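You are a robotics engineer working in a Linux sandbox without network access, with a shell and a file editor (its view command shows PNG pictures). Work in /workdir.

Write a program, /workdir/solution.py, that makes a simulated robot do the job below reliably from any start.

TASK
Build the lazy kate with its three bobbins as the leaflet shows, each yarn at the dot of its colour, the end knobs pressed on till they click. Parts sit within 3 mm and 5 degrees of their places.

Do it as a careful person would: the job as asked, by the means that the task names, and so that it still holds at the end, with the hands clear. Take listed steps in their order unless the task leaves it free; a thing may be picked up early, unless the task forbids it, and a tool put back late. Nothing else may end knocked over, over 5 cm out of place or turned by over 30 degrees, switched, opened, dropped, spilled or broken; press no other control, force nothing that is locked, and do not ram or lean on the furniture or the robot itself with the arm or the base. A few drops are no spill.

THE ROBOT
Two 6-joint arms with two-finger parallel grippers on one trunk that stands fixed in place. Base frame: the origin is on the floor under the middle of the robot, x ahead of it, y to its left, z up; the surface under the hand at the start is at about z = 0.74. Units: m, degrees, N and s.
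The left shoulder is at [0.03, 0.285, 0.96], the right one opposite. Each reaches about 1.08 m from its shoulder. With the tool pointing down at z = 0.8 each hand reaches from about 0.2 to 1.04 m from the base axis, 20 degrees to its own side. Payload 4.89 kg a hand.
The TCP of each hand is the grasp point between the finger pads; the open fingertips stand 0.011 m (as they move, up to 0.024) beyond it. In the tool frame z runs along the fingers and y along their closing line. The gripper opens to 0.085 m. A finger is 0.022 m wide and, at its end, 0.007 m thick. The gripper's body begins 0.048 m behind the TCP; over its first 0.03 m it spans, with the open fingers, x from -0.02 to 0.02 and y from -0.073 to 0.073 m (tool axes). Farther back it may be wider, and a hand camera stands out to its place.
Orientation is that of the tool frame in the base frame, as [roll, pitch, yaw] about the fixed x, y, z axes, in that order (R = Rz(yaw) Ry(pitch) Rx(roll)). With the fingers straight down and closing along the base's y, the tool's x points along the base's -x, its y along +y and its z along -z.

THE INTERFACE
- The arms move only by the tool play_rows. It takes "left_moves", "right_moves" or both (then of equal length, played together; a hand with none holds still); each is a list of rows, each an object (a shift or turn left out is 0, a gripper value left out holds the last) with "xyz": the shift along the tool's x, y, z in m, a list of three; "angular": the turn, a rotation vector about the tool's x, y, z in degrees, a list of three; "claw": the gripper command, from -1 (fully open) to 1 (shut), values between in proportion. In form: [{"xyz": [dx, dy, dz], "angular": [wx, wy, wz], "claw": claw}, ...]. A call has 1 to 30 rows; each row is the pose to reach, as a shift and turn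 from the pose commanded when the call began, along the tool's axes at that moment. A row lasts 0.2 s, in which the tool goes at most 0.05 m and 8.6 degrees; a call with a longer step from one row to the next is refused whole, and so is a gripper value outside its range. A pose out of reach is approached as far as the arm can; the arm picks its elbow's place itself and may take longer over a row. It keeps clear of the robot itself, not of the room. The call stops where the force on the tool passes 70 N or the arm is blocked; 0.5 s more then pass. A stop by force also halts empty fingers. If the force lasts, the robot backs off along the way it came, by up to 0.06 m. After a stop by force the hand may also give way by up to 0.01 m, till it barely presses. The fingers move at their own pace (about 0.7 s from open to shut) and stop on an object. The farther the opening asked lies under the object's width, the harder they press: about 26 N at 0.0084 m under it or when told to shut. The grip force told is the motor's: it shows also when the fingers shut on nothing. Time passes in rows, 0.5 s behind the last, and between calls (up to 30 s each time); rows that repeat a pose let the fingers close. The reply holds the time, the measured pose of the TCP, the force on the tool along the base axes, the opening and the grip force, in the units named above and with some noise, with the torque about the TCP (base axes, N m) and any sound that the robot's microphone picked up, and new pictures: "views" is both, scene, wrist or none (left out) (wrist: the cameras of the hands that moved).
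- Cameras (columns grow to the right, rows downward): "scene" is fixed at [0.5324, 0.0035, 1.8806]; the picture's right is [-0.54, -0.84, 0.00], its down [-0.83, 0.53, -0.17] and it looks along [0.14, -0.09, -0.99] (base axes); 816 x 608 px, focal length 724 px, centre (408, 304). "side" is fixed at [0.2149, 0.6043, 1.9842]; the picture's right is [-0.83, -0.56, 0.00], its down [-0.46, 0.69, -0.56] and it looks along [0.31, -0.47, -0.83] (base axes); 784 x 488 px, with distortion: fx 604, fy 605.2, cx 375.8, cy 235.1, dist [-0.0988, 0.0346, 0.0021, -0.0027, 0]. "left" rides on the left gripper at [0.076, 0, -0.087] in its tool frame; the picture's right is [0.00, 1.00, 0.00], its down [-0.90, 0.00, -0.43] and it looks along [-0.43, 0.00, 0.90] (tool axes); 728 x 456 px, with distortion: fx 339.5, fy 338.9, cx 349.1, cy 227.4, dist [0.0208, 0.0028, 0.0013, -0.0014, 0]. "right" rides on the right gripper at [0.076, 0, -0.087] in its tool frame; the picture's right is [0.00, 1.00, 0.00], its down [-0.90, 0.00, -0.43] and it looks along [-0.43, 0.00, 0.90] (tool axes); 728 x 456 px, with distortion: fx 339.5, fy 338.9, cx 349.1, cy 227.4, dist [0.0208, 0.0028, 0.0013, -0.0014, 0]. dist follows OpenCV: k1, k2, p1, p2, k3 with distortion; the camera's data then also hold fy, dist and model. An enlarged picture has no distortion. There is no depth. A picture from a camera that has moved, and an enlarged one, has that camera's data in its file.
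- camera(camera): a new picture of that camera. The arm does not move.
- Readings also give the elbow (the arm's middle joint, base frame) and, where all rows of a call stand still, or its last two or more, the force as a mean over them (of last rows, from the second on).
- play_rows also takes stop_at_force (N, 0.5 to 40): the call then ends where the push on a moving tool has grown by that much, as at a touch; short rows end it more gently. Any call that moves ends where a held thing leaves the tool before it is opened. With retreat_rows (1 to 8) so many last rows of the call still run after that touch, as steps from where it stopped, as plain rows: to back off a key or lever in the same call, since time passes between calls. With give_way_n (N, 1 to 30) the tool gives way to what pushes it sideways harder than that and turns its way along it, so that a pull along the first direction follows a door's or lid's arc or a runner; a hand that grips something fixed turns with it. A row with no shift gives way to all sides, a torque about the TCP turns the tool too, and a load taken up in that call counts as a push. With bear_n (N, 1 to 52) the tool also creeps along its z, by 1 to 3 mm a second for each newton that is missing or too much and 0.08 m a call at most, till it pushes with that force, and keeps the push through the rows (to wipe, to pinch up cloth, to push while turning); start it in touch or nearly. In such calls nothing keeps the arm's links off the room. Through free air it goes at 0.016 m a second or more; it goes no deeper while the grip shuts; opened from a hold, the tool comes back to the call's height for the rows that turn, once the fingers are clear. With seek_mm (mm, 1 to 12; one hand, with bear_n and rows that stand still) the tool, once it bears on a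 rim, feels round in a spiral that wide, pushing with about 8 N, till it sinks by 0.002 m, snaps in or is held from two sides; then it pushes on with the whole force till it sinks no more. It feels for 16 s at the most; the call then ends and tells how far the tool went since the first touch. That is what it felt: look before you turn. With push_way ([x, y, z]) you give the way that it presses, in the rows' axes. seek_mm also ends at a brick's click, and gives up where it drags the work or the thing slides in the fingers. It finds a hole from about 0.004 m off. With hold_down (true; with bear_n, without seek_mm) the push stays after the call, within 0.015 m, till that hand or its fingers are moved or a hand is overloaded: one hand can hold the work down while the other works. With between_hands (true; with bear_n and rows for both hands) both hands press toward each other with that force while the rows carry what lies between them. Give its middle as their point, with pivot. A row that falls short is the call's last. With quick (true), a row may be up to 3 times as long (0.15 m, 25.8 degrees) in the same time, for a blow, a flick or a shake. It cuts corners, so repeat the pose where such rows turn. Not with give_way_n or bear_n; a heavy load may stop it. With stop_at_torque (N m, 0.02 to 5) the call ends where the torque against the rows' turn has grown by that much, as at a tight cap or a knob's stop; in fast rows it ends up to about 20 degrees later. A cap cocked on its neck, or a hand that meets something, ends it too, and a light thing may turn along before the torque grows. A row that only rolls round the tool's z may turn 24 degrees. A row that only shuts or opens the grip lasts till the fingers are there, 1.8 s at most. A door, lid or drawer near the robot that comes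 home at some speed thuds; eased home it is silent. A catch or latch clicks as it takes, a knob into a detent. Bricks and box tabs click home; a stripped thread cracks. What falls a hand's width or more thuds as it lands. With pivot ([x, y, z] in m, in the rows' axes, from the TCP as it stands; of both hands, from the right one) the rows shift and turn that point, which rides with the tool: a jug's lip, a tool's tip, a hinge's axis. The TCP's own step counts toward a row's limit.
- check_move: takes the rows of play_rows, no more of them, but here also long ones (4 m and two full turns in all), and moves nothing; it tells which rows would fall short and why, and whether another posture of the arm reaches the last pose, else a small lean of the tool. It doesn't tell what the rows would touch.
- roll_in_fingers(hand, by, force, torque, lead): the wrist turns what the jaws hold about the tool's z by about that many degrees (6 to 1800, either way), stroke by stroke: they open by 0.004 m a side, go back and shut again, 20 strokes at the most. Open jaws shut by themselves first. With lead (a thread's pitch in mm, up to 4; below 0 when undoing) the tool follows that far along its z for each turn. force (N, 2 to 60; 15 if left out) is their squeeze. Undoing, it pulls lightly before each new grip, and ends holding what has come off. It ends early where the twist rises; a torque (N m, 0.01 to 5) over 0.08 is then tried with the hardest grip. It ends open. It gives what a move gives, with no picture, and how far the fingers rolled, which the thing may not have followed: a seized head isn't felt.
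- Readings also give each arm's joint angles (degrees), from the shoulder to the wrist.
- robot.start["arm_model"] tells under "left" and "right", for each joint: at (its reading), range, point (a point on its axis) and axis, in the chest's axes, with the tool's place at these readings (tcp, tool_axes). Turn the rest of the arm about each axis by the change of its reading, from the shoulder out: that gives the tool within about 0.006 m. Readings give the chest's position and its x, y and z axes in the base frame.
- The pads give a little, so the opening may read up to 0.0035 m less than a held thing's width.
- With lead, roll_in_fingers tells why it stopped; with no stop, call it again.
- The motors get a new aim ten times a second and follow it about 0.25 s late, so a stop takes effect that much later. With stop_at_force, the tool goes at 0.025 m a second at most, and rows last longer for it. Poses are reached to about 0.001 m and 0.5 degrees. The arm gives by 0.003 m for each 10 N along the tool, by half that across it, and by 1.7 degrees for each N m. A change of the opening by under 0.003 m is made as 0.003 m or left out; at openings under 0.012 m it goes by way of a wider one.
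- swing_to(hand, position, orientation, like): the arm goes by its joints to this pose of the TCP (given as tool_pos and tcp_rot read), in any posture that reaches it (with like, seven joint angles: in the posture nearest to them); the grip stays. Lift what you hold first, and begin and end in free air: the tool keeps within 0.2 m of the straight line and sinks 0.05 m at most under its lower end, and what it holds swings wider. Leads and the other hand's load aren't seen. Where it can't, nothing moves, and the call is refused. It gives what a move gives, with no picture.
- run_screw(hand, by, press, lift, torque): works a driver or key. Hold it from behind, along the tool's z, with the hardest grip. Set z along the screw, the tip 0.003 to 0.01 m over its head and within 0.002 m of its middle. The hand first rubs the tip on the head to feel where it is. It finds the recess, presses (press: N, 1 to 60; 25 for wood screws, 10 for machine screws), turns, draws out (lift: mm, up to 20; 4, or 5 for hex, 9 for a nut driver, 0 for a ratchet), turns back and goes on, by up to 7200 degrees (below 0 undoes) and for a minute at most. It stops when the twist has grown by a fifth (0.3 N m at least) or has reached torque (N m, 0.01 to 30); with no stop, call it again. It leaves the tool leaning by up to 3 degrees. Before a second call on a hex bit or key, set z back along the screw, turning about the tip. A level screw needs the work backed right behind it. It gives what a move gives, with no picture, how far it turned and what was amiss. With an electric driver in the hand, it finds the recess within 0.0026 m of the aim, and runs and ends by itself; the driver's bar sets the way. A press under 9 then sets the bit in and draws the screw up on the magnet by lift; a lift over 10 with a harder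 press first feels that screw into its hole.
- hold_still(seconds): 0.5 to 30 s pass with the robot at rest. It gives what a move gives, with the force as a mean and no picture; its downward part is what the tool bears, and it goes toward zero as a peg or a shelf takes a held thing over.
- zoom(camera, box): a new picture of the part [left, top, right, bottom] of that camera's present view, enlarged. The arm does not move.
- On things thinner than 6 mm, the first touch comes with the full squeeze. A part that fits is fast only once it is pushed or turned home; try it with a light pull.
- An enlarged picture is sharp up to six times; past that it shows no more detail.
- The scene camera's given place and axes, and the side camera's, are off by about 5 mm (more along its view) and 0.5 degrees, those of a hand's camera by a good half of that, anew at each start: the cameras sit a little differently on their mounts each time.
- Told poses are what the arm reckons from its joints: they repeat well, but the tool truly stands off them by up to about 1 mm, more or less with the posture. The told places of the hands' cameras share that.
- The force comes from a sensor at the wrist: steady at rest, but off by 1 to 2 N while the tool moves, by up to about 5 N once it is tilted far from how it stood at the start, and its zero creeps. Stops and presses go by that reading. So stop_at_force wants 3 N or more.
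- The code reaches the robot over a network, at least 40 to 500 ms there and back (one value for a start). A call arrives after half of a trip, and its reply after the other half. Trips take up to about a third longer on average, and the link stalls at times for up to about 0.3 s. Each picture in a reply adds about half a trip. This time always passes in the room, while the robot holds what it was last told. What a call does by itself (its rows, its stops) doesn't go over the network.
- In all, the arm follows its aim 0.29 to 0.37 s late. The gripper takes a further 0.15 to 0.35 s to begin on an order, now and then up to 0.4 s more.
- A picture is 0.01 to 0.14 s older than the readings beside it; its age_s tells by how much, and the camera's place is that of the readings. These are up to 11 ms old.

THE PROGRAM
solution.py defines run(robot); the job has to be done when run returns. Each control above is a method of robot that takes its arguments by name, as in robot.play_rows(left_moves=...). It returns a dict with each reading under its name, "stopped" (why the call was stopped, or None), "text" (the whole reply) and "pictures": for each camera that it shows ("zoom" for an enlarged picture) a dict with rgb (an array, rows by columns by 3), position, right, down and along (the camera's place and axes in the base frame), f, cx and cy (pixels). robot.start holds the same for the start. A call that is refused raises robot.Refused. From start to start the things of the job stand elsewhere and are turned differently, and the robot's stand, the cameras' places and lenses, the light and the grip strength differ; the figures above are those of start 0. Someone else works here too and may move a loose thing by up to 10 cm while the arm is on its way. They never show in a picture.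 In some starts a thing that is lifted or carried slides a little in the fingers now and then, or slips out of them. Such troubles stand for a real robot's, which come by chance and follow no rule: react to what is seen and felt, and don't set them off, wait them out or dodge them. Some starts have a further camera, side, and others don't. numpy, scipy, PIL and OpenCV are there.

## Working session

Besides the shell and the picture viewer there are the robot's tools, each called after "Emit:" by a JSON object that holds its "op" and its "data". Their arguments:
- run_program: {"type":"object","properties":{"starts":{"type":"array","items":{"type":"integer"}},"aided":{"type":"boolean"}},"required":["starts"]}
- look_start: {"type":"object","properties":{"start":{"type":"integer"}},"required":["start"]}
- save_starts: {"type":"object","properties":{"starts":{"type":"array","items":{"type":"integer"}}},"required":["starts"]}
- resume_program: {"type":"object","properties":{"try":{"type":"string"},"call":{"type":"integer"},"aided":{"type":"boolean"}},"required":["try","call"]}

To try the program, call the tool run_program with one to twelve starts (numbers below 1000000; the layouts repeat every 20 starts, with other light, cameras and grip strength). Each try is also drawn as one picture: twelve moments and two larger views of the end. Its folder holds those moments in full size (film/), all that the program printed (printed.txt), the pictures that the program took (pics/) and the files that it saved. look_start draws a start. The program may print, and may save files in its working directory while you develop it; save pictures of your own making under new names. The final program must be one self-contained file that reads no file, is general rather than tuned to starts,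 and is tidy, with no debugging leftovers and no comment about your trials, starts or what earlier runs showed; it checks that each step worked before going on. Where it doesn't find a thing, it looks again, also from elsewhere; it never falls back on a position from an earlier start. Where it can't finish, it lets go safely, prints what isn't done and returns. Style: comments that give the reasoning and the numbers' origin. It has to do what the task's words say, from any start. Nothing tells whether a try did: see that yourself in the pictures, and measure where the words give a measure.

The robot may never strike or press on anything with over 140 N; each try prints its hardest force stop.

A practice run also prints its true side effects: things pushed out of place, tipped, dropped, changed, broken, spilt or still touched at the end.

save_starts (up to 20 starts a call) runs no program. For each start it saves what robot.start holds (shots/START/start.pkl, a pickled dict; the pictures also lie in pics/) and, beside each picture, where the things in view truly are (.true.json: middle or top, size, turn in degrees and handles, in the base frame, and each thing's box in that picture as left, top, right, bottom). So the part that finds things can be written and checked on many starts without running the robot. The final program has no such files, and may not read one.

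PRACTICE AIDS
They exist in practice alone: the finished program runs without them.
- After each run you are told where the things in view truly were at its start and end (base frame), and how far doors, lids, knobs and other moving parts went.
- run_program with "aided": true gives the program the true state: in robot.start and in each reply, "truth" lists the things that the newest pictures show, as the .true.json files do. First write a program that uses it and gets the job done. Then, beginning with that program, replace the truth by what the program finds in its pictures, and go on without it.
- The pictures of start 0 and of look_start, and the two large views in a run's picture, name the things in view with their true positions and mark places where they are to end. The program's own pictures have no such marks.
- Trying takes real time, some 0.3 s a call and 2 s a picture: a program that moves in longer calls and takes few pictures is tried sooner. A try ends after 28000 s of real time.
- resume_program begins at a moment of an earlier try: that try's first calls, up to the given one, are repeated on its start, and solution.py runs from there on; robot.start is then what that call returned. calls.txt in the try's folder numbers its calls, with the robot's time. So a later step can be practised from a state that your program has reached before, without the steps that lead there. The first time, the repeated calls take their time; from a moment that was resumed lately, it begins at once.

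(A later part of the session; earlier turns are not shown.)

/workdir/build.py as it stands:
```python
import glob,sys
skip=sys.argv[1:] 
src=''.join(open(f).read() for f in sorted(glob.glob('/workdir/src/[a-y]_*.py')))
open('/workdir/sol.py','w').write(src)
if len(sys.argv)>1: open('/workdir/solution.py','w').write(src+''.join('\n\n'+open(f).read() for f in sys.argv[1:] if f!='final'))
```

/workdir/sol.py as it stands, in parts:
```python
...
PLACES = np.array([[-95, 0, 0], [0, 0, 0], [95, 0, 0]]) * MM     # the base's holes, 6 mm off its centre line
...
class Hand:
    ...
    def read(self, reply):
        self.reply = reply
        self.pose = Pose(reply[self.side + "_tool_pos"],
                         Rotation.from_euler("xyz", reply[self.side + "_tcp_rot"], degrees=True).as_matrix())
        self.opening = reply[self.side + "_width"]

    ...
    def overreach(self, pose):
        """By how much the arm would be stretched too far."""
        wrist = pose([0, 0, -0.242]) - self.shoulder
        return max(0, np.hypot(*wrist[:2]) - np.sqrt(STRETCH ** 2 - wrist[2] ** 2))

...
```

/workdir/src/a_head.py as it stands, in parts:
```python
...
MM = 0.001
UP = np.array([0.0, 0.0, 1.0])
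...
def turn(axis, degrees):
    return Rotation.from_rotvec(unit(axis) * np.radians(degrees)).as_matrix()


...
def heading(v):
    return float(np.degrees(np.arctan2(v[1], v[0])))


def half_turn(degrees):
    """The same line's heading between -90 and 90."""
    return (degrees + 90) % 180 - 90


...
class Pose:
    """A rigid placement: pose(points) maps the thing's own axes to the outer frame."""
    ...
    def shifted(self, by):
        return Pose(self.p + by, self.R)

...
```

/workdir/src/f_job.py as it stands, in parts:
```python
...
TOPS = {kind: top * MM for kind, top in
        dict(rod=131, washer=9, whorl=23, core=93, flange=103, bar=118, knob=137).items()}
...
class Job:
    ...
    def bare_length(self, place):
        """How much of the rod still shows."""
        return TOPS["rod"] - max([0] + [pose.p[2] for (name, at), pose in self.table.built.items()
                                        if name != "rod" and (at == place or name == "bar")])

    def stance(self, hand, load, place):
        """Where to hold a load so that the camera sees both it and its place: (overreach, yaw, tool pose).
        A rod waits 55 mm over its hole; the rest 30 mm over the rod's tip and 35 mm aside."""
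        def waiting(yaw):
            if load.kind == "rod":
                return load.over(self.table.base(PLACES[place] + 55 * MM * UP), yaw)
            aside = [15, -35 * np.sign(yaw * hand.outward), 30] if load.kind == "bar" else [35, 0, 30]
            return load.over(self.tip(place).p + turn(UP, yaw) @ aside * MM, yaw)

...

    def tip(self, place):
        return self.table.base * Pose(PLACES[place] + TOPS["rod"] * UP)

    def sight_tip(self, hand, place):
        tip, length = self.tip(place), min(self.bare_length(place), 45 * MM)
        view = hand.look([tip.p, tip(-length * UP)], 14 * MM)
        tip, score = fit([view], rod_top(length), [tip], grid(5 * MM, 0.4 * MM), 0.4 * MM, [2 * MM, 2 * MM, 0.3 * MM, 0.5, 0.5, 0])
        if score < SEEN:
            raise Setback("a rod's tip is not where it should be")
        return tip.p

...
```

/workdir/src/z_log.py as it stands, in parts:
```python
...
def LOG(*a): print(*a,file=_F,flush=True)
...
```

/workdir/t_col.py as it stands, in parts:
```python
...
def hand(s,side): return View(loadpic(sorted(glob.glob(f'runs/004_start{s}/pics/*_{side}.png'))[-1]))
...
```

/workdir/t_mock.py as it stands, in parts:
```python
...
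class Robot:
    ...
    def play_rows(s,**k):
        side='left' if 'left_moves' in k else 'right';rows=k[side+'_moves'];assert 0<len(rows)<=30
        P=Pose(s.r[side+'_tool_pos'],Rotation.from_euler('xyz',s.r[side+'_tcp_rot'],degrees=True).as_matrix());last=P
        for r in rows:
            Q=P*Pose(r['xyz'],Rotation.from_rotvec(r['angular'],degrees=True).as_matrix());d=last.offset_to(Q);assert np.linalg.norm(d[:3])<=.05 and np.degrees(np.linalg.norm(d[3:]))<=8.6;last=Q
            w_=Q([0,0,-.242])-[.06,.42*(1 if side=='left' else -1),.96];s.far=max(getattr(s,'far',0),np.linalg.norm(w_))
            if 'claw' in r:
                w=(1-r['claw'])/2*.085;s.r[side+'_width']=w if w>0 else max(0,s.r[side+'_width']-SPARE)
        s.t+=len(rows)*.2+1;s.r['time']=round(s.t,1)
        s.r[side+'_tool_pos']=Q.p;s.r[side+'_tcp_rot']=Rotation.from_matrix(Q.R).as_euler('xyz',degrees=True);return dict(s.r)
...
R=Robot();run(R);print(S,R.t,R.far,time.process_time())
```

```bash
cd /workdir && python - <<'E'
s=open('src/f_job.py').read()
def rep(a,b,n=1):
    global s
    assert s.count(a)>=1,a
    s=s.replace(a,b)
rep('''            aside = [15, -35 * np.sign(yaw * hand.outward), 30] if load.kind == "bar" else [35, 0, 30]
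''','''            inward = np.copysign(1, turn(UP, yaw)[:, 1] @ (hand.shoulder - self.table.base.p))
            aside = [15, 35 * inward, 30] if load.kind == "bar" else [35, 0, 30]
''')
open('src/f_job.py','w').write(s)
s=open('t_mock.py').read()
s=s.replace("np.linalg.norm(w_))\n","np.linalg.norm(w_))\n            if np.linalg.norm(w_)>.906: LOG('FAR',round(np.linalg.norm(w_),3))\n")
open('t_mock.py','w').write(s)
E
python build.py src/z_log.py
for s in 11 17; do timeout 300 python t_mock.py $s 2>&1 | tail -1; grep -A1 FAR /tmp/mock/log$s.txt | cut -c1-70 | grep -v '^--' | tail -30; done
```

```text
11 482.40000000000003 0.9216614178450363 11.901309303
FAR 0.908
FAR 0.907
FAR 0.906
   l 149.6 lower [ 0.7103 -0.1895  0.8583] e [-0.  0. -0.] [-0. -0. -0
FAR 0.906
   l 152.0 release [ 0.6938 -0.174   0.9537] e [-0.  0.  0.] [-0. -0. 
FAR 0.922
FAR 0.92
FAR 0.919
FAR 0.919
   l 460.8 lower [ 0.7103 -0.1895  0.9427] e [-0.  0.  0.] [-0. -0. -0
FAR 0.918
FAR 0.918
FAR 0.917
FAR 0.916
FAR 0.916
FAR 0.916
FAR 0.916
FAR 0.915
FAR 0.915
FAR 0.914
FAR 0.914
FAR 0.914
FAR 0.913
   l 464.4 lower [ 0.7103 -0.1895  0.9167] e [-0.  0.  0.] [-0. -0. -0
FAR 0.913
FAR 0.915
FAR 0.917
FAR 0.919
   l 466.6 release [ 0.6911 -0.1715  0.9667] e [-0.  0.  0.] [-0. -0. 
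17 469.2 0.9168687727120147 12.716398046
FAR 0.917
FAR 0.915
FAR 0.914
FAR 0.914
   r 230.2 lower [ 0.8409 -0.0253  0.9819] e [ 0. -0.  0.] [ 0. -0.  0
FAR 0.913
FAR 0.912
FAR 0.911
FAR 0.911
FAR 0.91
FAR 0.91
FAR 0.91
FAR 0.909
FAR 0.909
FAR 0.908
FAR 0.906
   r 237.2 lower [ 0.8409 -0.0253  0.8609] e [ 0. -0.  0.] [ 0. -0.  0
```

```bash
cd /workdir && python - <<'E'
s=open('src/f_job.py').read()
a=s.index("        def waiting(yaw):");b=s.index("    def tip(self, place):")
s=s[:a]+'''        base, stances = self.table.base, []
        for yaw in [half_turn(heading(base.R[:, 0]))] if load.kind == "bar" else (0, 30, -30, 60, -60, 90, -90):
            over = load.over(base(PLACES[place] + (55 * MM if load.kind == "rod" else TOPS["rod"] + 30 * MM) * UP), yaw)
            inward = np.copysign(1, turn(UP, yaw)[:, 1] @ (hand.shoulder - base.p))
            aside = {"rod": [0, 0, 0], "bar": [15, 35 * inward, 0]}.get(load.kind, [35, 0, 0])
            waiting = over.shifted(turn(UP, yaw) @ aside * MM)
            stances.append((max(hand.overreach(over), hand.overreach(waiting)), yaw, waiting))
        return min(stances, key=lambda stance: stance[0])

'''+s[s.index("    def sight_tip("):]
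s=s.replace("tip, length = self.tip(place), min(self.bare_length(place), 45 * MM)","tip, length = self.table.base * Pose(PLACES[place] + TOPS[\"rod\"] * UP), min(self.bare_length(place), 45 * MM)")
open('src/f_job.py','w').write(s)
E
python build.py src/z_log.py
for s in 1 6 8 11 17 19; do timeout 300 python t_mock.py $s 2>&1 | tail -1;  awk '/^== add/{printf "\n%s", substr($3,3,2)} /^== put_down/{printf " PUT"} /^    options/{p=substr($2,1,1) $4 "/" $6} /^    pick/{printf " %s", p}' /tmp/mock/log$s.txt | tr '\n' ' ' | cut -c1-900; echo; done
```

```text
1 501.0 0.9014300616524524 9.442513061
 ro l-0/0 ro l-0/0 ro l-0/0 wa l-0/0 wa l-0/0 wa l-0/0 wh r20/0 wh r-0/0 wh r-0/0 re r30/0 bl r-0/0 ye r1/0 PUT r-0/45 PUT r-0/0 fl r-0/0 fl r-0/0 fl r-0/0 ba l15/0 kn l-0/0 kn l-0/0 kn l-0/0

6 507.4 0.9000000000000001 9.965850487
 ro l-0/0 ro l-0/0 ro l-0/15 wa l-0/0 wa l-0/0 wa l-0/15 wh r-0/0 wh r-0/0 wh r-0/0 re r-0/0 bl r-0/15 ye r1/0 PUT r45/45 PUT r-0/0 fl r40/0 fl r-0/0 fl r-0/0 ba l15/0 kn l-0/0 kn l-0/0 kn l-0/15

8 502.4 0.9000000000000001 11.034784197
 ro l-0/15 ro l-0/0 ro l-0/0 wa l-0/15 wa l-0/0 wa l-0/0 wh r-0/0 wh r-0/0 wh r-0/0 re r-0/0 bl r-0/0 ye r-2/0 PUT r0/45 PUT r-0/0 fl r-0/0 fl r-0/0 fl r-0/0 ba l2/0 kn l-0/15 kn l-0/0 kn l-0/0

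11 480.8000000000001 0.9000000000000001 9.968874974
 ro l-0/0 ro l-0/0 ro r-0/0 wa l-0/0 wa l-0/0 wa r-0/0 wh r-0/0 wh r-0/0 wh r-0/0 re r-30/0 ye r-0/0 bl r-0/0 fl r-0/0 fl r-0/0 fl r-0/0 ba l-4/0 kn l-0/0 kn l-0/0 kn l-0/15

17 464.59999999999997 0.8999999999999999 11.612052904
 ro l-0/15 ro l-0/0 ro l-0/0 wa l-0/15 wa l-0/0 wa l-0/0 wh r20/15 wh r-0/0 wh r-0/0 re r-0/15 ye r-0/0 bl r-0/0 fl r-0/15 fl r-0/0 fl r-0/0 ba l-18/0 kn l-0/15 kn l-0/0 kn l-0/0

19 463.2 0.9 10.200414714
 ro l-0/0 ro l-0/0 ro l-0/0 wa l-0/0 wa l-0/0 wa l-0/15 wh r-0/0 wh r-0/0 wh r20/0 re r-0/0 ye r-0/0 bl r-0/0 fl r20/0 fl r-0/0 fl r-0/0 ba l2/0 kn l-0/0 kn l-0/0 kn l-0/15
```

Emit:
{"op": "run_program", "data": {"starts": [21,39,37,29]}}

```text
start 21: the program ran to its end; ended at 136 s after 64 calls; force stops 0; side effects: none; picture: runs/009_start21/film.png
truly, at the start (base frame, m): lazy kate base middle [0.636, 0.096, 0.756], turned -157.0 degrees; steel rod middle [0.588, 0.288, 0.822], turned -74.0 degrees; brake washer middle [0.589, 0.341, 0.772], turned -74.0 degrees; grooved whorl middle [0.573, -0.178, 0.759], turned -90.0 degrees; wound core middle [0.742, -0.245, 0.787], turned 14.0 degrees; bobbin flange middle [0.656, -0.148, 0.757], turned -81.0 degrees; steel rod middle [0.641, 0.302, 0.822], turned -74.0 degrees; brake washer middle [0.656, 0.36, 0.772], turned -74.0 degrees; grooved whorl middle [0.573, -0.265, 0.759], turned -90.0 degrees; wound core middle [0.847, -0.326, 0.761], turned 94.0 degrees; bobbin flange middle [0.66, -0.265, 0.757], turned -90.0 degrees; steel rod middle [0.694, 0.317, 0.822], turned -74.0 degrees; brake washer middle [0.724, 0.378, 0.772], turned -74.0 degrees; grooved whorl middle [0.551, -0.341, 0.759], turned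 -19.0 degrees; wound core middle [0.747, -0.178, 0.787], turned -90.0 degrees; bobbin flange middle [0.66, -0.352, 0.757], turned -90.0 degrees
truly, at the end (base frame, m): lazy kate base middle [0.636, 0.096, 0.756], turned -157.0 degrees; steel rod middle [0.785, 0.32, 0.772], turned -89.0 degrees; brake washer middle [0.589, 0.341, 0.772], turned -74.0 degrees; grooved whorl middle [0.573, -0.178, 0.759], turned -90.0 degrees; wound core middle [0.742, -0.245, 0.787], turned 14.0 degrees; bobbin flange middle [0.656, -0.148, 0.757], turned -81.0 degrees; steel rod middle [0.641, 0.303, 0.822], turned -74.0 degrees; brake washer middle [0.656, 0.36, 0.772], turned -74.0 degrees; grooved whorl middle [0.573, -0.265, 0.759], turned -90.0 degrees; wound core middle [0.847, -0.326, 0.761], turned 94.0 degrees; bobbin flange middle [0.66, -0.265, 0.757], turned -90.0 degrees; steel rod middle [0.694, 0.317, 0.822], turned -74.0 degrees; brake washer middle [0.724, 0.378, 0.772], turned -74.0 degrees; grooved whorl middle [0.551, -0.341, 0.759], turned -19.0 degrees; wound core middle [0.747, -0.178, 0.787], turned -90.0 degrees; bobbin flange middle [0.66, -0.352, 0.757], turned -90.0 degrees
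Setback: the rod did not go in
Setback: the rod did not go in
Setback: the rod did not go in
Not done: 3 attempts failed []

start 39: the program ran to its end; ended at 569 s after 363 calls; force stops 0; side effects: none; picture: runs/009_start39/film.png
truly, at the start (base frame, m): lazy kate base middle [0.657, -0.083, 0.756], turned -39.0 degrees; steel rod middle [0.601, 0.147, 0.822], turned -88.0 degrees; brake washer middle [0.614, 0.199, 0.772], turned -88.0 degrees; grooved whorl middle [0.573, -0.278, 0.759], turned -90.0 degrees; wound core middle [0.747, -0.365, 0.787], turned -90.0 degrees; bobbin flange middle [0.676, -0.285, 0.757], turned -163.0 degrees; steel rod middle [0.656, 0.149, 0.822], turned -88.0 degrees; brake washer middle [0.684, 0.202, 0.772], turned -88.0 degrees; grooved whorl middle [0.573, -0.365, 0.759], turned -90.0 degrees; wound core middle [0.781, -0.484, 0.787], turned 138.0 degrees; bobbin flange middle [0.66, -0.365, 0.757], turned -90.0 degrees; steel rod middle [0.711, 0.152, 0.822], turned -88.0 degrees; brake washer middle [0.754, 0.204, 0.772], turned -88.0 degrees; grooved whorl middle [0.523, -0.466, 0.757], turned 144.0 degrees; wound core middle [0.747, -0.278, 0.787], turned -90.0 degrees; bobbin flange middle [0.66, -0.452, 0.757], turned -90.0 degrees
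truly, at the end (base frame, m): lazy kate base middle [0.657, -0.083, 0.756], turned -39.0 degrees; steel rod middle [0.66, -0.078, 0.827], turned -88.0 degrees; brake washer middle [0.734, -0.138, 0.777], turned -90.0 degrees; grooved whorl middle [0.661, -0.078, 0.789], turned -90.0 degrees; wound core middle [0.587, -0.018, 0.831], turned -90.0 degrees; bobbin flange middle [0.587, -0.018, 0.871], turned 177.0 degrees; steel rod middle [0.734, -0.138, 0.827], turned 3.0 degrees; brake washer middle [0.587, -0.018, 0.777], turned -86.0 degrees; grooved whorl middle [0.587, -0.018, 0.789], turned -90.0 degrees; wound core middle [0.661, -0.078, 0.831], turned 138.0 degrees; bobbin flange middle [0.734, -0.138, 0.871], turned -90.0 degrees; steel rod middle [0.587, -0.018, 0.827], turned -87.0 degrees; brake washer middle [0.661, -0.078, 0.777], turned -86.0 degrees; grooved whorl middle [0.734, -0.138, 0.789], turned 113.0 degrees; wound core middle [0.734, -0.138, 0.831], turned -90.0 degrees; bobbin flange middle [0.661, -0.078, 0.871], turned -90.0 degrees
Setback: the left arm did not arrive: None
Setback: a knob did not click
Setback: a knob did not click
Not done: 3 attempts failed [('bar', 1), ('blue core', 2), ('flange', 0), ('flange', 1), ('flange', 2), ('knob', 0), ('knob', 1), ('knob', 2), ('red core', 0), ('rod', 0), ('rod', 1), ('rod', 2), ('washer', 0), ('washer', 1), ('washer', 2), ('whorl', 0), ('whorl', 1), ('whorl', 2), ('yellow core', 1)]

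start 37: the program ran to its end; ended at 210 s after 111 calls; force stops 0; side effects: none; picture: runs/009_start37/film.png
truly, at the start (base frame, m): lazy kate base middle [0.756, 0.019, 0.756], turned 162.0 degrees; steel rod middle [0.645, 0.284, 0.822], turned -109.0 degrees; brake washer middle [0.675, 0.328, 0.772], turned -109.0 degrees; grooved whorl middle [0.669, -0.136, 0.759], turned -4.0 degrees; wound core middle [0.847, -0.288, 0.787], turned -33.0 degrees; bobbin flange middle [0.76, -0.178, 0.757], turned -90.0 degrees; steel rod middle [0.697, 0.267, 0.822], turned -109.0 degrees; brake washer middle [0.742, 0.306, 0.772], turned -109.0 degrees; grooved whorl middle [0.673, -0.265, 0.759], turned -90.0 degrees; wound core middle [0.946, -0.34, 0.775], turned -139.0 degrees; bobbin flange middle [0.76, -0.265, 0.757], turned -90.0 degrees; steel rod middle [0.749, 0.249, 0.822], turned -109.0 degrees; brake washer middle [0.808, 0.283, 0.772], turned -109.0 degrees; grooved whorl middle [0.661, -0.345, 0.759], turned -117.0 degrees; wound core middle [0.847, -0.178, 0.787], turned -90.0 degrees; bobbin flange middle [0.76, -0.352, 0.757], turned -90.0 degrees
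truly, at the end (base frame, m): lazy kate base middle [0.756, 0.019, 0.756], turned 162.0 degrees; steel rod middle [0.754, 0.013, 0.827], turned -108.0 degrees; brake washer middle [0.675, 0.328, 0.772], turned -112.0 degrees; grooved whorl middle [0.669, -0.136, 0.759], turned -4.0 degrees; wound core middle [0.847, -0.288, 0.787], turned -33.0 degrees; bobbin flange middle [0.76, -0.178, 0.757], turned -90.0 degrees; steel rod middle [0.664, 0.044, 0.827], turned -108.0 degrees; brake washer middle [0.742, 0.307, 0.772], turned -112.0 degrees; grooved whorl middle [0.673, -0.265, 0.759], turned -90.0 degrees; wound core middle [0.946, -0.34, 0.775], turned -139.0 degrees; bobbin flange middle [0.76, -0.265, 0.757], turned -90.0 degrees; steel rod middle [0.844, -0.017, 0.827], turned -109.0 degrees; brake washer middle [0.808, 0.283, 0.772], turned -109.0 degrees; grooved whorl middle [0.661, -0.345, 0.759], turned -117.0 degrees; wound core middle [0.847, -0.178, 0.787], turned -90.0 degrees; bobbin flange middle [0.76, -0.352, 0.757], turned -90.0 degrees
Setback: the fingers did not close on the washer
Setback: the fingers did not close on the washer
Setback: the fingers did not close on the washer
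Not done: 3 attempts failed [('rod', 0), ('rod', 1), ('rod', 2)]

start 29: the program ran to its end; ended at 591 s after 369 calls; force stops 0; side effects: none; picture: runs/009_start29/film.png
truly, at the start (base frame, m): lazy kate base middle [0.674, -0.031, 0.756], turned 156.0 degrees; steel rod middle [0.651, 0.197, 0.822], turned -81.0 degrees; brake washer middle [0.658, 0.249, 0.772], turned -81.0 degrees; grooved whorl middle [0.628, -0.277, 0.759], turned -91.0 degrees; wound core middle [0.785, -0.351, 0.787], turned 115.0 degrees; bobbin flange middle [0.715, -0.278, 0.757], turned -91.0 degrees; steel rod middle [0.705, 0.205, 0.822], turned -81.0 degrees; brake washer middle [0.727, 0.26, 0.772], turned -81.0 degrees; grooved whorl middle [0.627, -0.364, 0.759], turned -91.0 degrees; wound core middle [0.831, -0.48, 0.787], turned -35.0 degrees; bobbin flange middle [0.714, -0.365, 0.757], turned -91.0 degrees; steel rod middle [0.76, 0.214, 0.822], turned -81.0 degrees; brake washer middle [0.796, 0.271, 0.772], turned -81.0 degrees; grooved whorl middle [0.585, -0.474, 0.759], turned -178.0 degrees; wound core middle [0.765, -0.178, 0.761], turned 3.0 degrees; bobbin flange middle [0.713, -0.452, 0.757], turned -91.0 degrees
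truly, at the end (base frame, m): lazy kate base middle [0.674, -0.031, 0.756], turned 156.0 degrees; steel rod middle [0.585, 0.003, 0.827], turned -81.0 degrees; brake washer middle [0.758, -0.075, 0.777], turned -24.0 degrees; grooved whorl middle [0.758, -0.075, 0.789], turned -91.0 degrees; wound core middle [0.758, -0.075, 0.831], turned 115.0 degrees; bobbin flange middle [0.671, -0.037, 0.871], turned -90.0 degrees; steel rod middle [0.671, -0.036, 0.827], turned -81.0 degrees; brake washer middle [0.671, -0.036, 0.777], turned -77.0 degrees; grooved whorl middle [0.671, -0.036, 0.789], turned -91.0 degrees; wound core middle [0.671, -0.037, 0.831], turned -35.0 degrees; bobbin flange middle [0.758, -0.075, 0.871], turned -91.0 degrees; steel rod middle [0.758, -0.075, 0.827], turned -81.0 degrees; brake washer middle [0.585, 0.003, 0.777], turned -97.0 degrees; grooved whorl middle [0.585, 0.003, 0.789], turned -177.0 degrees; wound core middle [0.585, 0.002, 0.831], turned -71.0 degrees; bobbin flange middle [0.585, 0.003, 0.871], turned -90.0 degrees
Setback: the fingers did not close on the washer
Setback: the left arm did not arrive: None
Setback: a knob did not click
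Setback: a knob did not click
Not done: 3 attempts failed [('bar', 1), ('blue core', 2), ('flange', 0), ('flange', 1), ('flange', 2), ('knob', 0), ('red core', 0), ('rod', 0), ('rod', 1), ('rod', 2), ('washer', 0), ('washer', 1), ('washer', 2), ('whorl', 0), ('whorl', 1), ('whorl', 2), ('yellow core', 1)]
```

```bash
cd /workdir && ls && wc -l src/*.py && ls runs && cat runs/009_start21/log.txt | head -150
```

```text
build.py
dv.py
lib0.py
mont.py
pics
runs
shots
sol.py
solution.py
src
start0
t_cal.py
t_col.py
t_conv.py
t_core.py
t_dim.py
t_geo.py
t_held.py
t_knob.py
t_mock.py
t_prof.py
t_sock.py
t_sq.py
t_sur.py
v
x1.py
x2.py
x3.py
   78 src/a_head.py
  160 src/b_shapes.py
  178 src/c_view.py
  244 src/d_survey.py
  193 src/e_hand.py
  453 src/f_job.py
   37 src/z_log.py
 1343 total
002_start0
003_start0
004_start1
004_start11
004_start13
004_start17
004_start19
004_start2
004_start3
004_start4
004_start6
004_start7
004_start8
004_start9
005_start0
006_start0
007_start8
008_start21
008_start22
008_start29
008_start39
009_start21
009_start29
009_start37
009_start39
   l 3.0 fly [0.33 0.55 1.12] e [ 0.1 -0.2 -0.6] [-0.1 -0.   0.1] F [0.5, -0.1, -0.1] w 0.0851 {'opening': None} 
   r 6.4 fly [ 0.33 -0.55  1.12] e [-0.5  0.   0.1] [ 0.1 -0.1  0. ] F [0.5, 0.4, 0.1] w 0.0851 {'opening': None} 
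   r 12.0 fly [0.6125 0.0917 1.0101] e [-0.4 -0.2 -0.5] [-0.1  0.1  0. ] F [0.3, -0.4, -0.4] w 0.0851 {'opening': 0.085} 
    fit calibrate 0.69 [0.6344 0.0898 0.7749] d [  3.2 -13.    2.9] lean [ 0.  -0.1] n10 0.2s
   r 15.8 fly [0.6324 0.0953 0.9557] e [ 0.3 -0.1 -0.3] [-0.1  0.3 -0.1] F [0.2, -0.5, 0.8] w 0.0851 {'opening': 0.085} 
    fit calibrate 0.67 [0.6358 0.0932 0.7756] d [1.4 3.4 0.6] lean [-0.2 -0.4] n1 0.0s
   r 20.0 fly [0.7002 0.0731 0.9429] e [ 0.  -0.6 -0.1] [-0.2 -0.2  0.2] F [-0.6, 0.3, -0.3] w 0.0851 {'opening': 0.085} 
    fit calibrate 0.65 [0.6364 0.0898 0.776 ] d [2.  0.  1.1] lean [ 0.  -0.1] n1 0.0s
   r 24.2 fly [0.6324 0.0843 0.9557] e [ 0.1  0.1 -0.1] [ 0.1  0.2 -0.1] F [1.1, -0.4, 0.3] w 0.0851 {'opening': 0.085} 
    fit calibrate 0.62 [0.6379 0.0877 0.775 ] d [ 3.4 -2.1  0. ] lean [ 0.1 -0.1] n1 0.0s
   r 28.4 fly [0.5482 0.0898 0.9272] e [ 0.2  0.2 -0.2] [ 0.1 -0.1  0.2] F [1.1, -1.0, 1.5] w 0.0851 {'opening': 0.085} 
    fit calibrate 0.69 [0.6337 0.0895 0.7745] d [-0.7 -0.3 -0.4] lean [ 0.4 -0.2] n1 0.1s
    calibrate (array([ 1.6634, -0.75  ,  4.3295]), array([-0.3812, -0.0354, -0.4716]), array([0.6379, 0.0909, 0.7718]), -156.50113581808478)
   r 33.7 fly [ 0.33 -0.55  1.12] e [-0.9  0.2 -1. ] [ 0.2 -0.1  0. ] F [0.0, -0.1, 0.2] w 0.0851 {'opening': None} 
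   l 37.8 fly [0.6145 0.0909 1.0099] e [-0.8 -0.4 -0.3] [0.1 0.1 0.1] F [0.3, 0.2, 0.1] w 0.0851 {'opening': 0.085} 
    fit calibrate 0.69 [0.6387 0.0909 0.7696] d [  5.6 -11.   -2.2] lean [ 0.1 -0. ] n10 0.2s
   l 41.9 fly [0.6367 0.0964 0.9503] e [0.  0.2 0.3] [-0.   0.   0.1] F [0.5, 0.2, 0.0] w 0.0851 {'opening': 0.085} 
    fit calibrate 0.67 [0.6371 0.0909 0.7698] d [-1.6  0.   0.2] lean [ 0.2 -0.3] n1 0.1s
   l 46.2 fly [0.729  0.0909 0.9376] e [-0.5 -0.2  0. ] [-0.  -0.2 -0.2] F [-0.3, -1.3, 0.3] w 0.0851 {'opening': 0.085} 
    fit calibrate 0.68 [0.6381 0.0913 0.7699] d [-0.6  0.4  0.3] lean [ 0.2 -0. ] n1 0.0s
   l 50.6 fly [0.6367 0.0854 0.9503] e [ 0.  -0.2  0.6] [-0.1 -0.2  0.1] F [0.4, 0.2, 0.4] w 0.0851 {'opening': 0.085} 
    fit calibrate 0.66 [0.6396 0.0928 0.7698] d [0.9 1.9 0.2] lean [-0.2  0.1] n1 0.1s
   l 54.9 fly [0.5525 0.0909 0.9219] e [-0.5  0.3  0.1] [-0.  -0.  -0.1] F [0.4, 1.0, -0.2] w 0.0851 {'opening': 0.085} 
    fit calibrate 0.69 [0.64   0.0913 0.7695] d [ 1.3  0.4 -0. ] lean [ 0.3 -0.1] n1 0.0s
    calibrate (array([-0.1619, -1.1587, -2.4898]), array([-0.2503,  0.2852, -0.054 ]), array([0.638 , 0.0924, 0.7719]), -156.70983660877127)
   l 59.5 fly [0.33 0.55 1.12] e [ 0.7 -0.4  0.3] [-0.1 -0.1 -0. ] F [0.0, -0.5, -0.2] w 0.0851 {'opening': None} 
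    fit prepare 0.63 [0.6356 0.0916 0.773 ] d [-2.4 -0.8  1.1] lean [ 0.  -0.1] n1 0.0s
    prepare (['red', 'yellow', 'blue'], np.float64(0.7399104252895092), 'base [0.636 0.098 0.756] 1.00 | thick tray [0.638 0.382 0.754] 0.42 | thin tray [ 0.66  -0.263  0.746] 0.30 | washer [0.721 0.381 0.772] 0.55 | washer [0.654 0.362 0.772] 0.53 | washer [0.587 0.343 0.772] 0.52 | whorl [ 0.574 -0.177  0.759] 0.42 | whorl [ 0.574 -0.264  0.759] 0.40 | whorl [ 0.552 -0.34   0.759] 0.31 | flange [ 0.661 -0.35   0.757] 0.53 | flange [ 0.661 -0.263  0.757] 0.50 | flange [ 0.656 -0.146  0.757] 0.49 | bar [0.613 0.468 0.774] 0.44 | knob [0.542 0.391 0.777] 0.58 | knob [0.61  0.41  0.777] 0.58 | knob [0.677 0.429 0.777] 0.51 | red core [ 0.744 -0.244  0.787] 0.52 | yellow core [ 0.85  -0.323  0.761] 0.24 L | blue core [ 0.748 -0.176  0.787] 0.53 | rod [0.583 0.445 0.822] 0.08 | rod [0.636 0.46  0.822] 0.08 | rod [0.689 0.475 0.822] 0.06 | rod [0.692 0.319 0.822] 0.44 | rod [0.639 0.304 0.822] 0.44 | rod [0.586 0.289 0.822] 0.45 | leaflet [0.952 0.063 0.869] 1.00')
== add ['rod', 0]
    options left yaw -0 lean 0 rating 0.0 gap 30.9
    options right yaw -0 lean 0 rating 0.0 gap 30.9
    options left yaw -0 lean 0 rating 0.0 gap 30.9
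   l 65.5 fly [0.586  0.2893 1.0438] e [-0.2 -0.2 -1. ] [0.1 0.2 0.1] F [0.2, -0.3, 0.1] w 0.0201 {'opening': np.float64(0.02)} 
    fit locate 0.59 [0.5872 0.289  0.8977] d [ 1.2 -0.4 -0.2] lean [ 0.3 -0.1] n1 0.0s
    options left yaw -0 lean 0 rating 0.0 gap 29.7
   l 68.5 hover_over [0.5872 0.289  0.9336] e [ 0.3  0.2 -0.1] [0.1 0.1 0.1] F [-0.1, 0.0, 0.6] w 0.0201  
    fit locate 0.57 [0.587  0.2889 0.8974] d [-0.2 -0.  -0.4] lean [-0.4 -0.1] n1 0.1s
    options left yaw -0 lean 0 rating 0.0 gap 29.9
   l 73.7 pick [0.587  0.2889 0.8603] e [ 0.1  0.7 -0.4] [0.1 0.1 0.1] F [0.2, -0.4, -0.2] w 0.0201 {'stop_at_force': 8} 
   l 75.7 pick [0.587  0.2892 0.8602] e [ 0.2  0.2 -0.3] [-0.1  0.1  0.1] F [-0.4, -1.2, 0.5] w 0.0079 {'opening': 0} 
    pick [  0.3  -0.  -37.5] [ 0.1 -0. ]
   l 80.0 fly [0.7255 0.13   0.9414] e [-1.1 -0.8  0.5] [0.1 0.  0.1] F [-0.1, -0.5, -0.2] w 0.0079 {'opening': None} 
    fit gauge 0.33 [0.7248 0.1301 0.9767] d [ 0.6  1.  -2.7] lean [-0.3  0. ] n1 0.0s
    fit gauge 0.38 [0.7098 0.1289 0.985 ] d [-14.4  -0.2   5.6] lean [-7.7 -0.6] n33 0.2s
    gauge [ 14.7  -0.2 -43.1] [ 7.8 -0.5]
    fit sight_base 0.64 [0.6378 0.0924 0.7719] d [-0.2  0.   0. ] lean [-0. -0.] n3 0.0s
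   l 83.4 lower [0.734  0.1294 0.8912] e [-0.3 -0.7 -0.1] [ 0.1  0.1 -0.2] F [-0.3, -0.7, -0.6] w 0.0079  
   l 84.9 line_up [0.7341 0.1296 0.8892] e [-0.4  0.   0.2] [ 0.1  0.1 -0.2] F [-0.2, -1.1, -0.4] w 0.0079  
   l 86.5 line_up [0.7341 0.1294 0.8873] e [ 0.2 -0.5  0.2] [ 0.1  0.1 -0.3] F [-0.1, -0.6, -0.3] w 0.0079  
   l 88.2 lower [0.7342 0.1292 0.8551] e [ 0.7 -0.2 30.9] [-0.  -0.1 -0.1] F [0.9, -1.1, 0.9] w 0.0079 {'stop_at_force': 7} ["stopped in row 4 (left hand): the force on the tool changed by as much as was asked; the commanded pose now lies on the row's line, as far along as the tool got"]
!! lower the rod did not go in
!! add the rod did not go in
   l 91.9 fly [0.6678 0.0924 1.1019] e [-0.6  1.2  0.2] [-0.3  0.2  0.2] F [0.1, -0.1, -0.6] w 0.0079 {'opening': None} 
    fit sight_base 0.68 [0.638  0.0929 0.7719] d [0.2 0.5 0. ] lean [-0. -0.] n3 0.0s
    look_round base [0.636 0.098 0.756] 1.00 | thick tray [0.638 0.382 0.754] 0.42 | thin tray [ 0.66  -0.263  0.746] 0.30 | washer [0.721 0.381 0.772] 0.55 | washer [0.654 0.362 0.772] 0.53 | washer [0.587 0.343 0.772] 0.52 | whorl [ 0.574 -0.177  0.759] 0.42 | whorl [ 0.574 -0.264  0.759] 0.40 | whorl [ 0.552 -0.34   0.759] 0.31 | flange [ 0.661 -0.35   0.757] 0.53 | flange [ 0.661 -0.263  0.757] 0.50 | flange [ 0.656 -0.146  0.757] 0.49 | bar [0.613 0.468 0.774] 0.44 | knob [0.542 0.391 0.777] 0.58 | knob [0.61  0.41  0.777] 0.58 | knob [0.677 0.429 0.777] 0.51 | red core [ 0.744 -0.244  0.787] 0.52 | yellow core [ 0.85  -0.323  0.761] 0.24 L | blue core [ 0.748 -0.176  0.787] 0.53 | rod [0.583 0.445 0.822] 0.08 | rod [0.636 0.46  0.822] 0.08 | rod [0.689 0.475 0.822] 0.06 | rod [0.692 0.319 0.822] 0.44 | rod [0.639 0.304 0.822] 0.44 | leaflet [0.952 0.063 0.869] 1.00
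== add ['rod', 0]
   l 96.9 fly [0.734  0.1302 0.9342] e [-0.1  0.4  0.2] [-0.  -0.2  0.3] F [-0.2, -0.5, -0.6] w 0.0079 {'opening': None} 
    fit gauge 0.25 [0.7251 0.131  0.9783] d [ 0.1  0.2 -0.7] lean [-0.4  0. ] n1 0.0s
    fit gauge 0.32 [0.7139 0.1306 0.9689] d [-11.1  -0.1 -10.1] lean [-8.6  0.1] n31 0.2s
    gauge [ 24.4  -0.2 -31.6] [16.  -0.3]
    fit sight_base 0.52 [0.6378 0.0923 0.7719] d [-0.2 -0.6  0. ] lean [-0. -0.] n3 0.0s
   l 100.5 lower [0.7398 0.1295 0.8988] e [-0.3 -0.4  0.4] [ 0.2 -0.2 -0. ] F [-0.2, -1.2, 0.1] w 0.0079  
   l 103.7 lower [0.7397 0.1294 0.8626] e [ 0.6 -0.1 20.5] [ 0.1 -0.1 -0. ] F [0.5, -1.8, 0.6] w 0.0079 {'stop_at_force': 7} ["stopped in row 11 (left hand): the force on the tool changed by as much as was asked; the commanded pose now lies on the row's line, as far along as the tool go"]
!! lower the rod did not go in
!! add the rod did not go in
   l 107.6 fly [0.6678 0.0923 1.1019] e [0.1 0.9 0.3] [-0.2  0.1  0.1] F [0.1, -0.5, -0.7] w 0.0079 {'opening': None} 
    fit sight_base 0.66 [0.6377 0.0924 0.7719] d [-0.2  0.1  0. ] lean [-0. -0.] n3 0.0s
    look_round base [0.635 0.098 0.756] 1.00 | thick tray [0.638 0.382 0.754] 0.42 | thin tray [ 0.66  -0.263  0.746] 0.30 | washer [0.721 0.381 0.772] 0.55 | washer [0.654 0.362 0.772] 0.53 | washer [0.587 0.343 0.772] 0.52 | whorl [ 0.574 -0.177  0.759] 0.42 | whorl [ 0.574 -0.264  0.759] 0.40 | whorl [ 0.552 -0.34   0.759] 0.31 | flange [ 0.661 -0.35   0.757] 0.53 | flange [ 0.661 -0.263  0.757] 0.50 | flange [ 0.656 -0.146  0.757] 0.49 | bar [0.613 0.468 0.774] 0.44 | knob [0.542 0.391 0.777] 0.58 | knob [0.61  0.41  0.777] 0.58 | knob [0.677 0.429 0.777] 0.51 | red core [ 0.744 -0.244  0.787] 0.52 | yellow core [ 0.85  -0.323  0.761] 0.24 L | blue core [ 0.748 -0.176  0.787]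 0.53 | rod [0.583 0.445 0.822] 0.08 | rod [0.636 0.46  0.822] 0.08 | rod [0.689 0.475 0.822] 0.06 | rod [0.692 0.319 0.822] 0.44 | rod [0.639 0.304 0.822] 0.44 | leaflet [0.952 0.063 0.869] 1.00
== add ['rod', 0]
   l 112.6 fly [0.7396 0.1297 0.9418] e [-1.1  0.1  0.3] [ 0.   0.2 -0.1] F [0.2, -1.4, -0.1] w 0.0079 {'opening': None} 
    fit gauge 0.34 [0.7234 0.1312 0.9774] d [-0.6  1.4 -1.9] lean [1.9 0.4] n1 0.0s
    fit gauge 0.36 [0.7213 0.13   0.9859] d [-2.8  0.1  6.6] lean [ 2.7 -0.2] n33 0.2s
    gauge [ 24.4   1.2 -29.6] [14.4  0.1]
    fit sight_base 0.57 [0.638  0.0925 0.7719] d [ 0.3  0.1 -0. ] lean [-0. -0.] n3 0.0s
   l 116.0 lower [0.7415 0.1289 0.9011] e [ 0.   0.  -0.4] [-0.   0.3 -0. ] F [-0.8, -1.4, 0.1] w 0.0079  
   l 117.5 line_up [0.7415 0.1289 0.899 ] e [-0.3  0.2  0.2] [-0.1 -0.2  0. ] F [-0.3, -1.2, -0.2] w 0.0079  
   l 121.0 lower [0.7414 0.129  0.865 ] e [ 0.3 -0.2 18.6] [-0.1 -0.1  0. ] F [0.3, -1.2, 1.0] w 0.0079 {'stop_at_force': 7} ["stopped in row 12 (left hand): the force on the tool changed by as much as was asked; the commanded pose now lies on the row's line, as far along as the tool go"]
!! lower the rod did not go in
!! add the rod did not go in
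== put_down [1]
    options left yaw -0 lean 0 rating 0.0 gap 10.2
   l 126.1 fly [0.7362 0.3189 0.9001] e [-0.   0.1  0.2] [0.1 0.3 0.1] F [0.0, -1.3, -0.3] w 0.0079 {'opening': None} 
   l 129.2 put_down [0.7362 0.3189 0.8771] e [-0.   0.4  1.3] [ 0.1 -0.   0.1] F [0.3, -0.7, 2.1] w 0.0079 {'stop_at_force': 4} 
   l 132.0 release [0.7362 0.319  0.9536] e [-0.5  0.3 -0.7] [ 0. -0.  0.] F [-0.3, -1.3, -0.2] w 0.0201 {'opening': np.float64(0.02)} 
   l 135.9 fly [0.33 0.55 1.12] e [ 1.   0.3 -0.2] [-0.3 -0.   0.1] F [0.5, 0.0, -0.1] w 0.0201 {'opening': None} 
```

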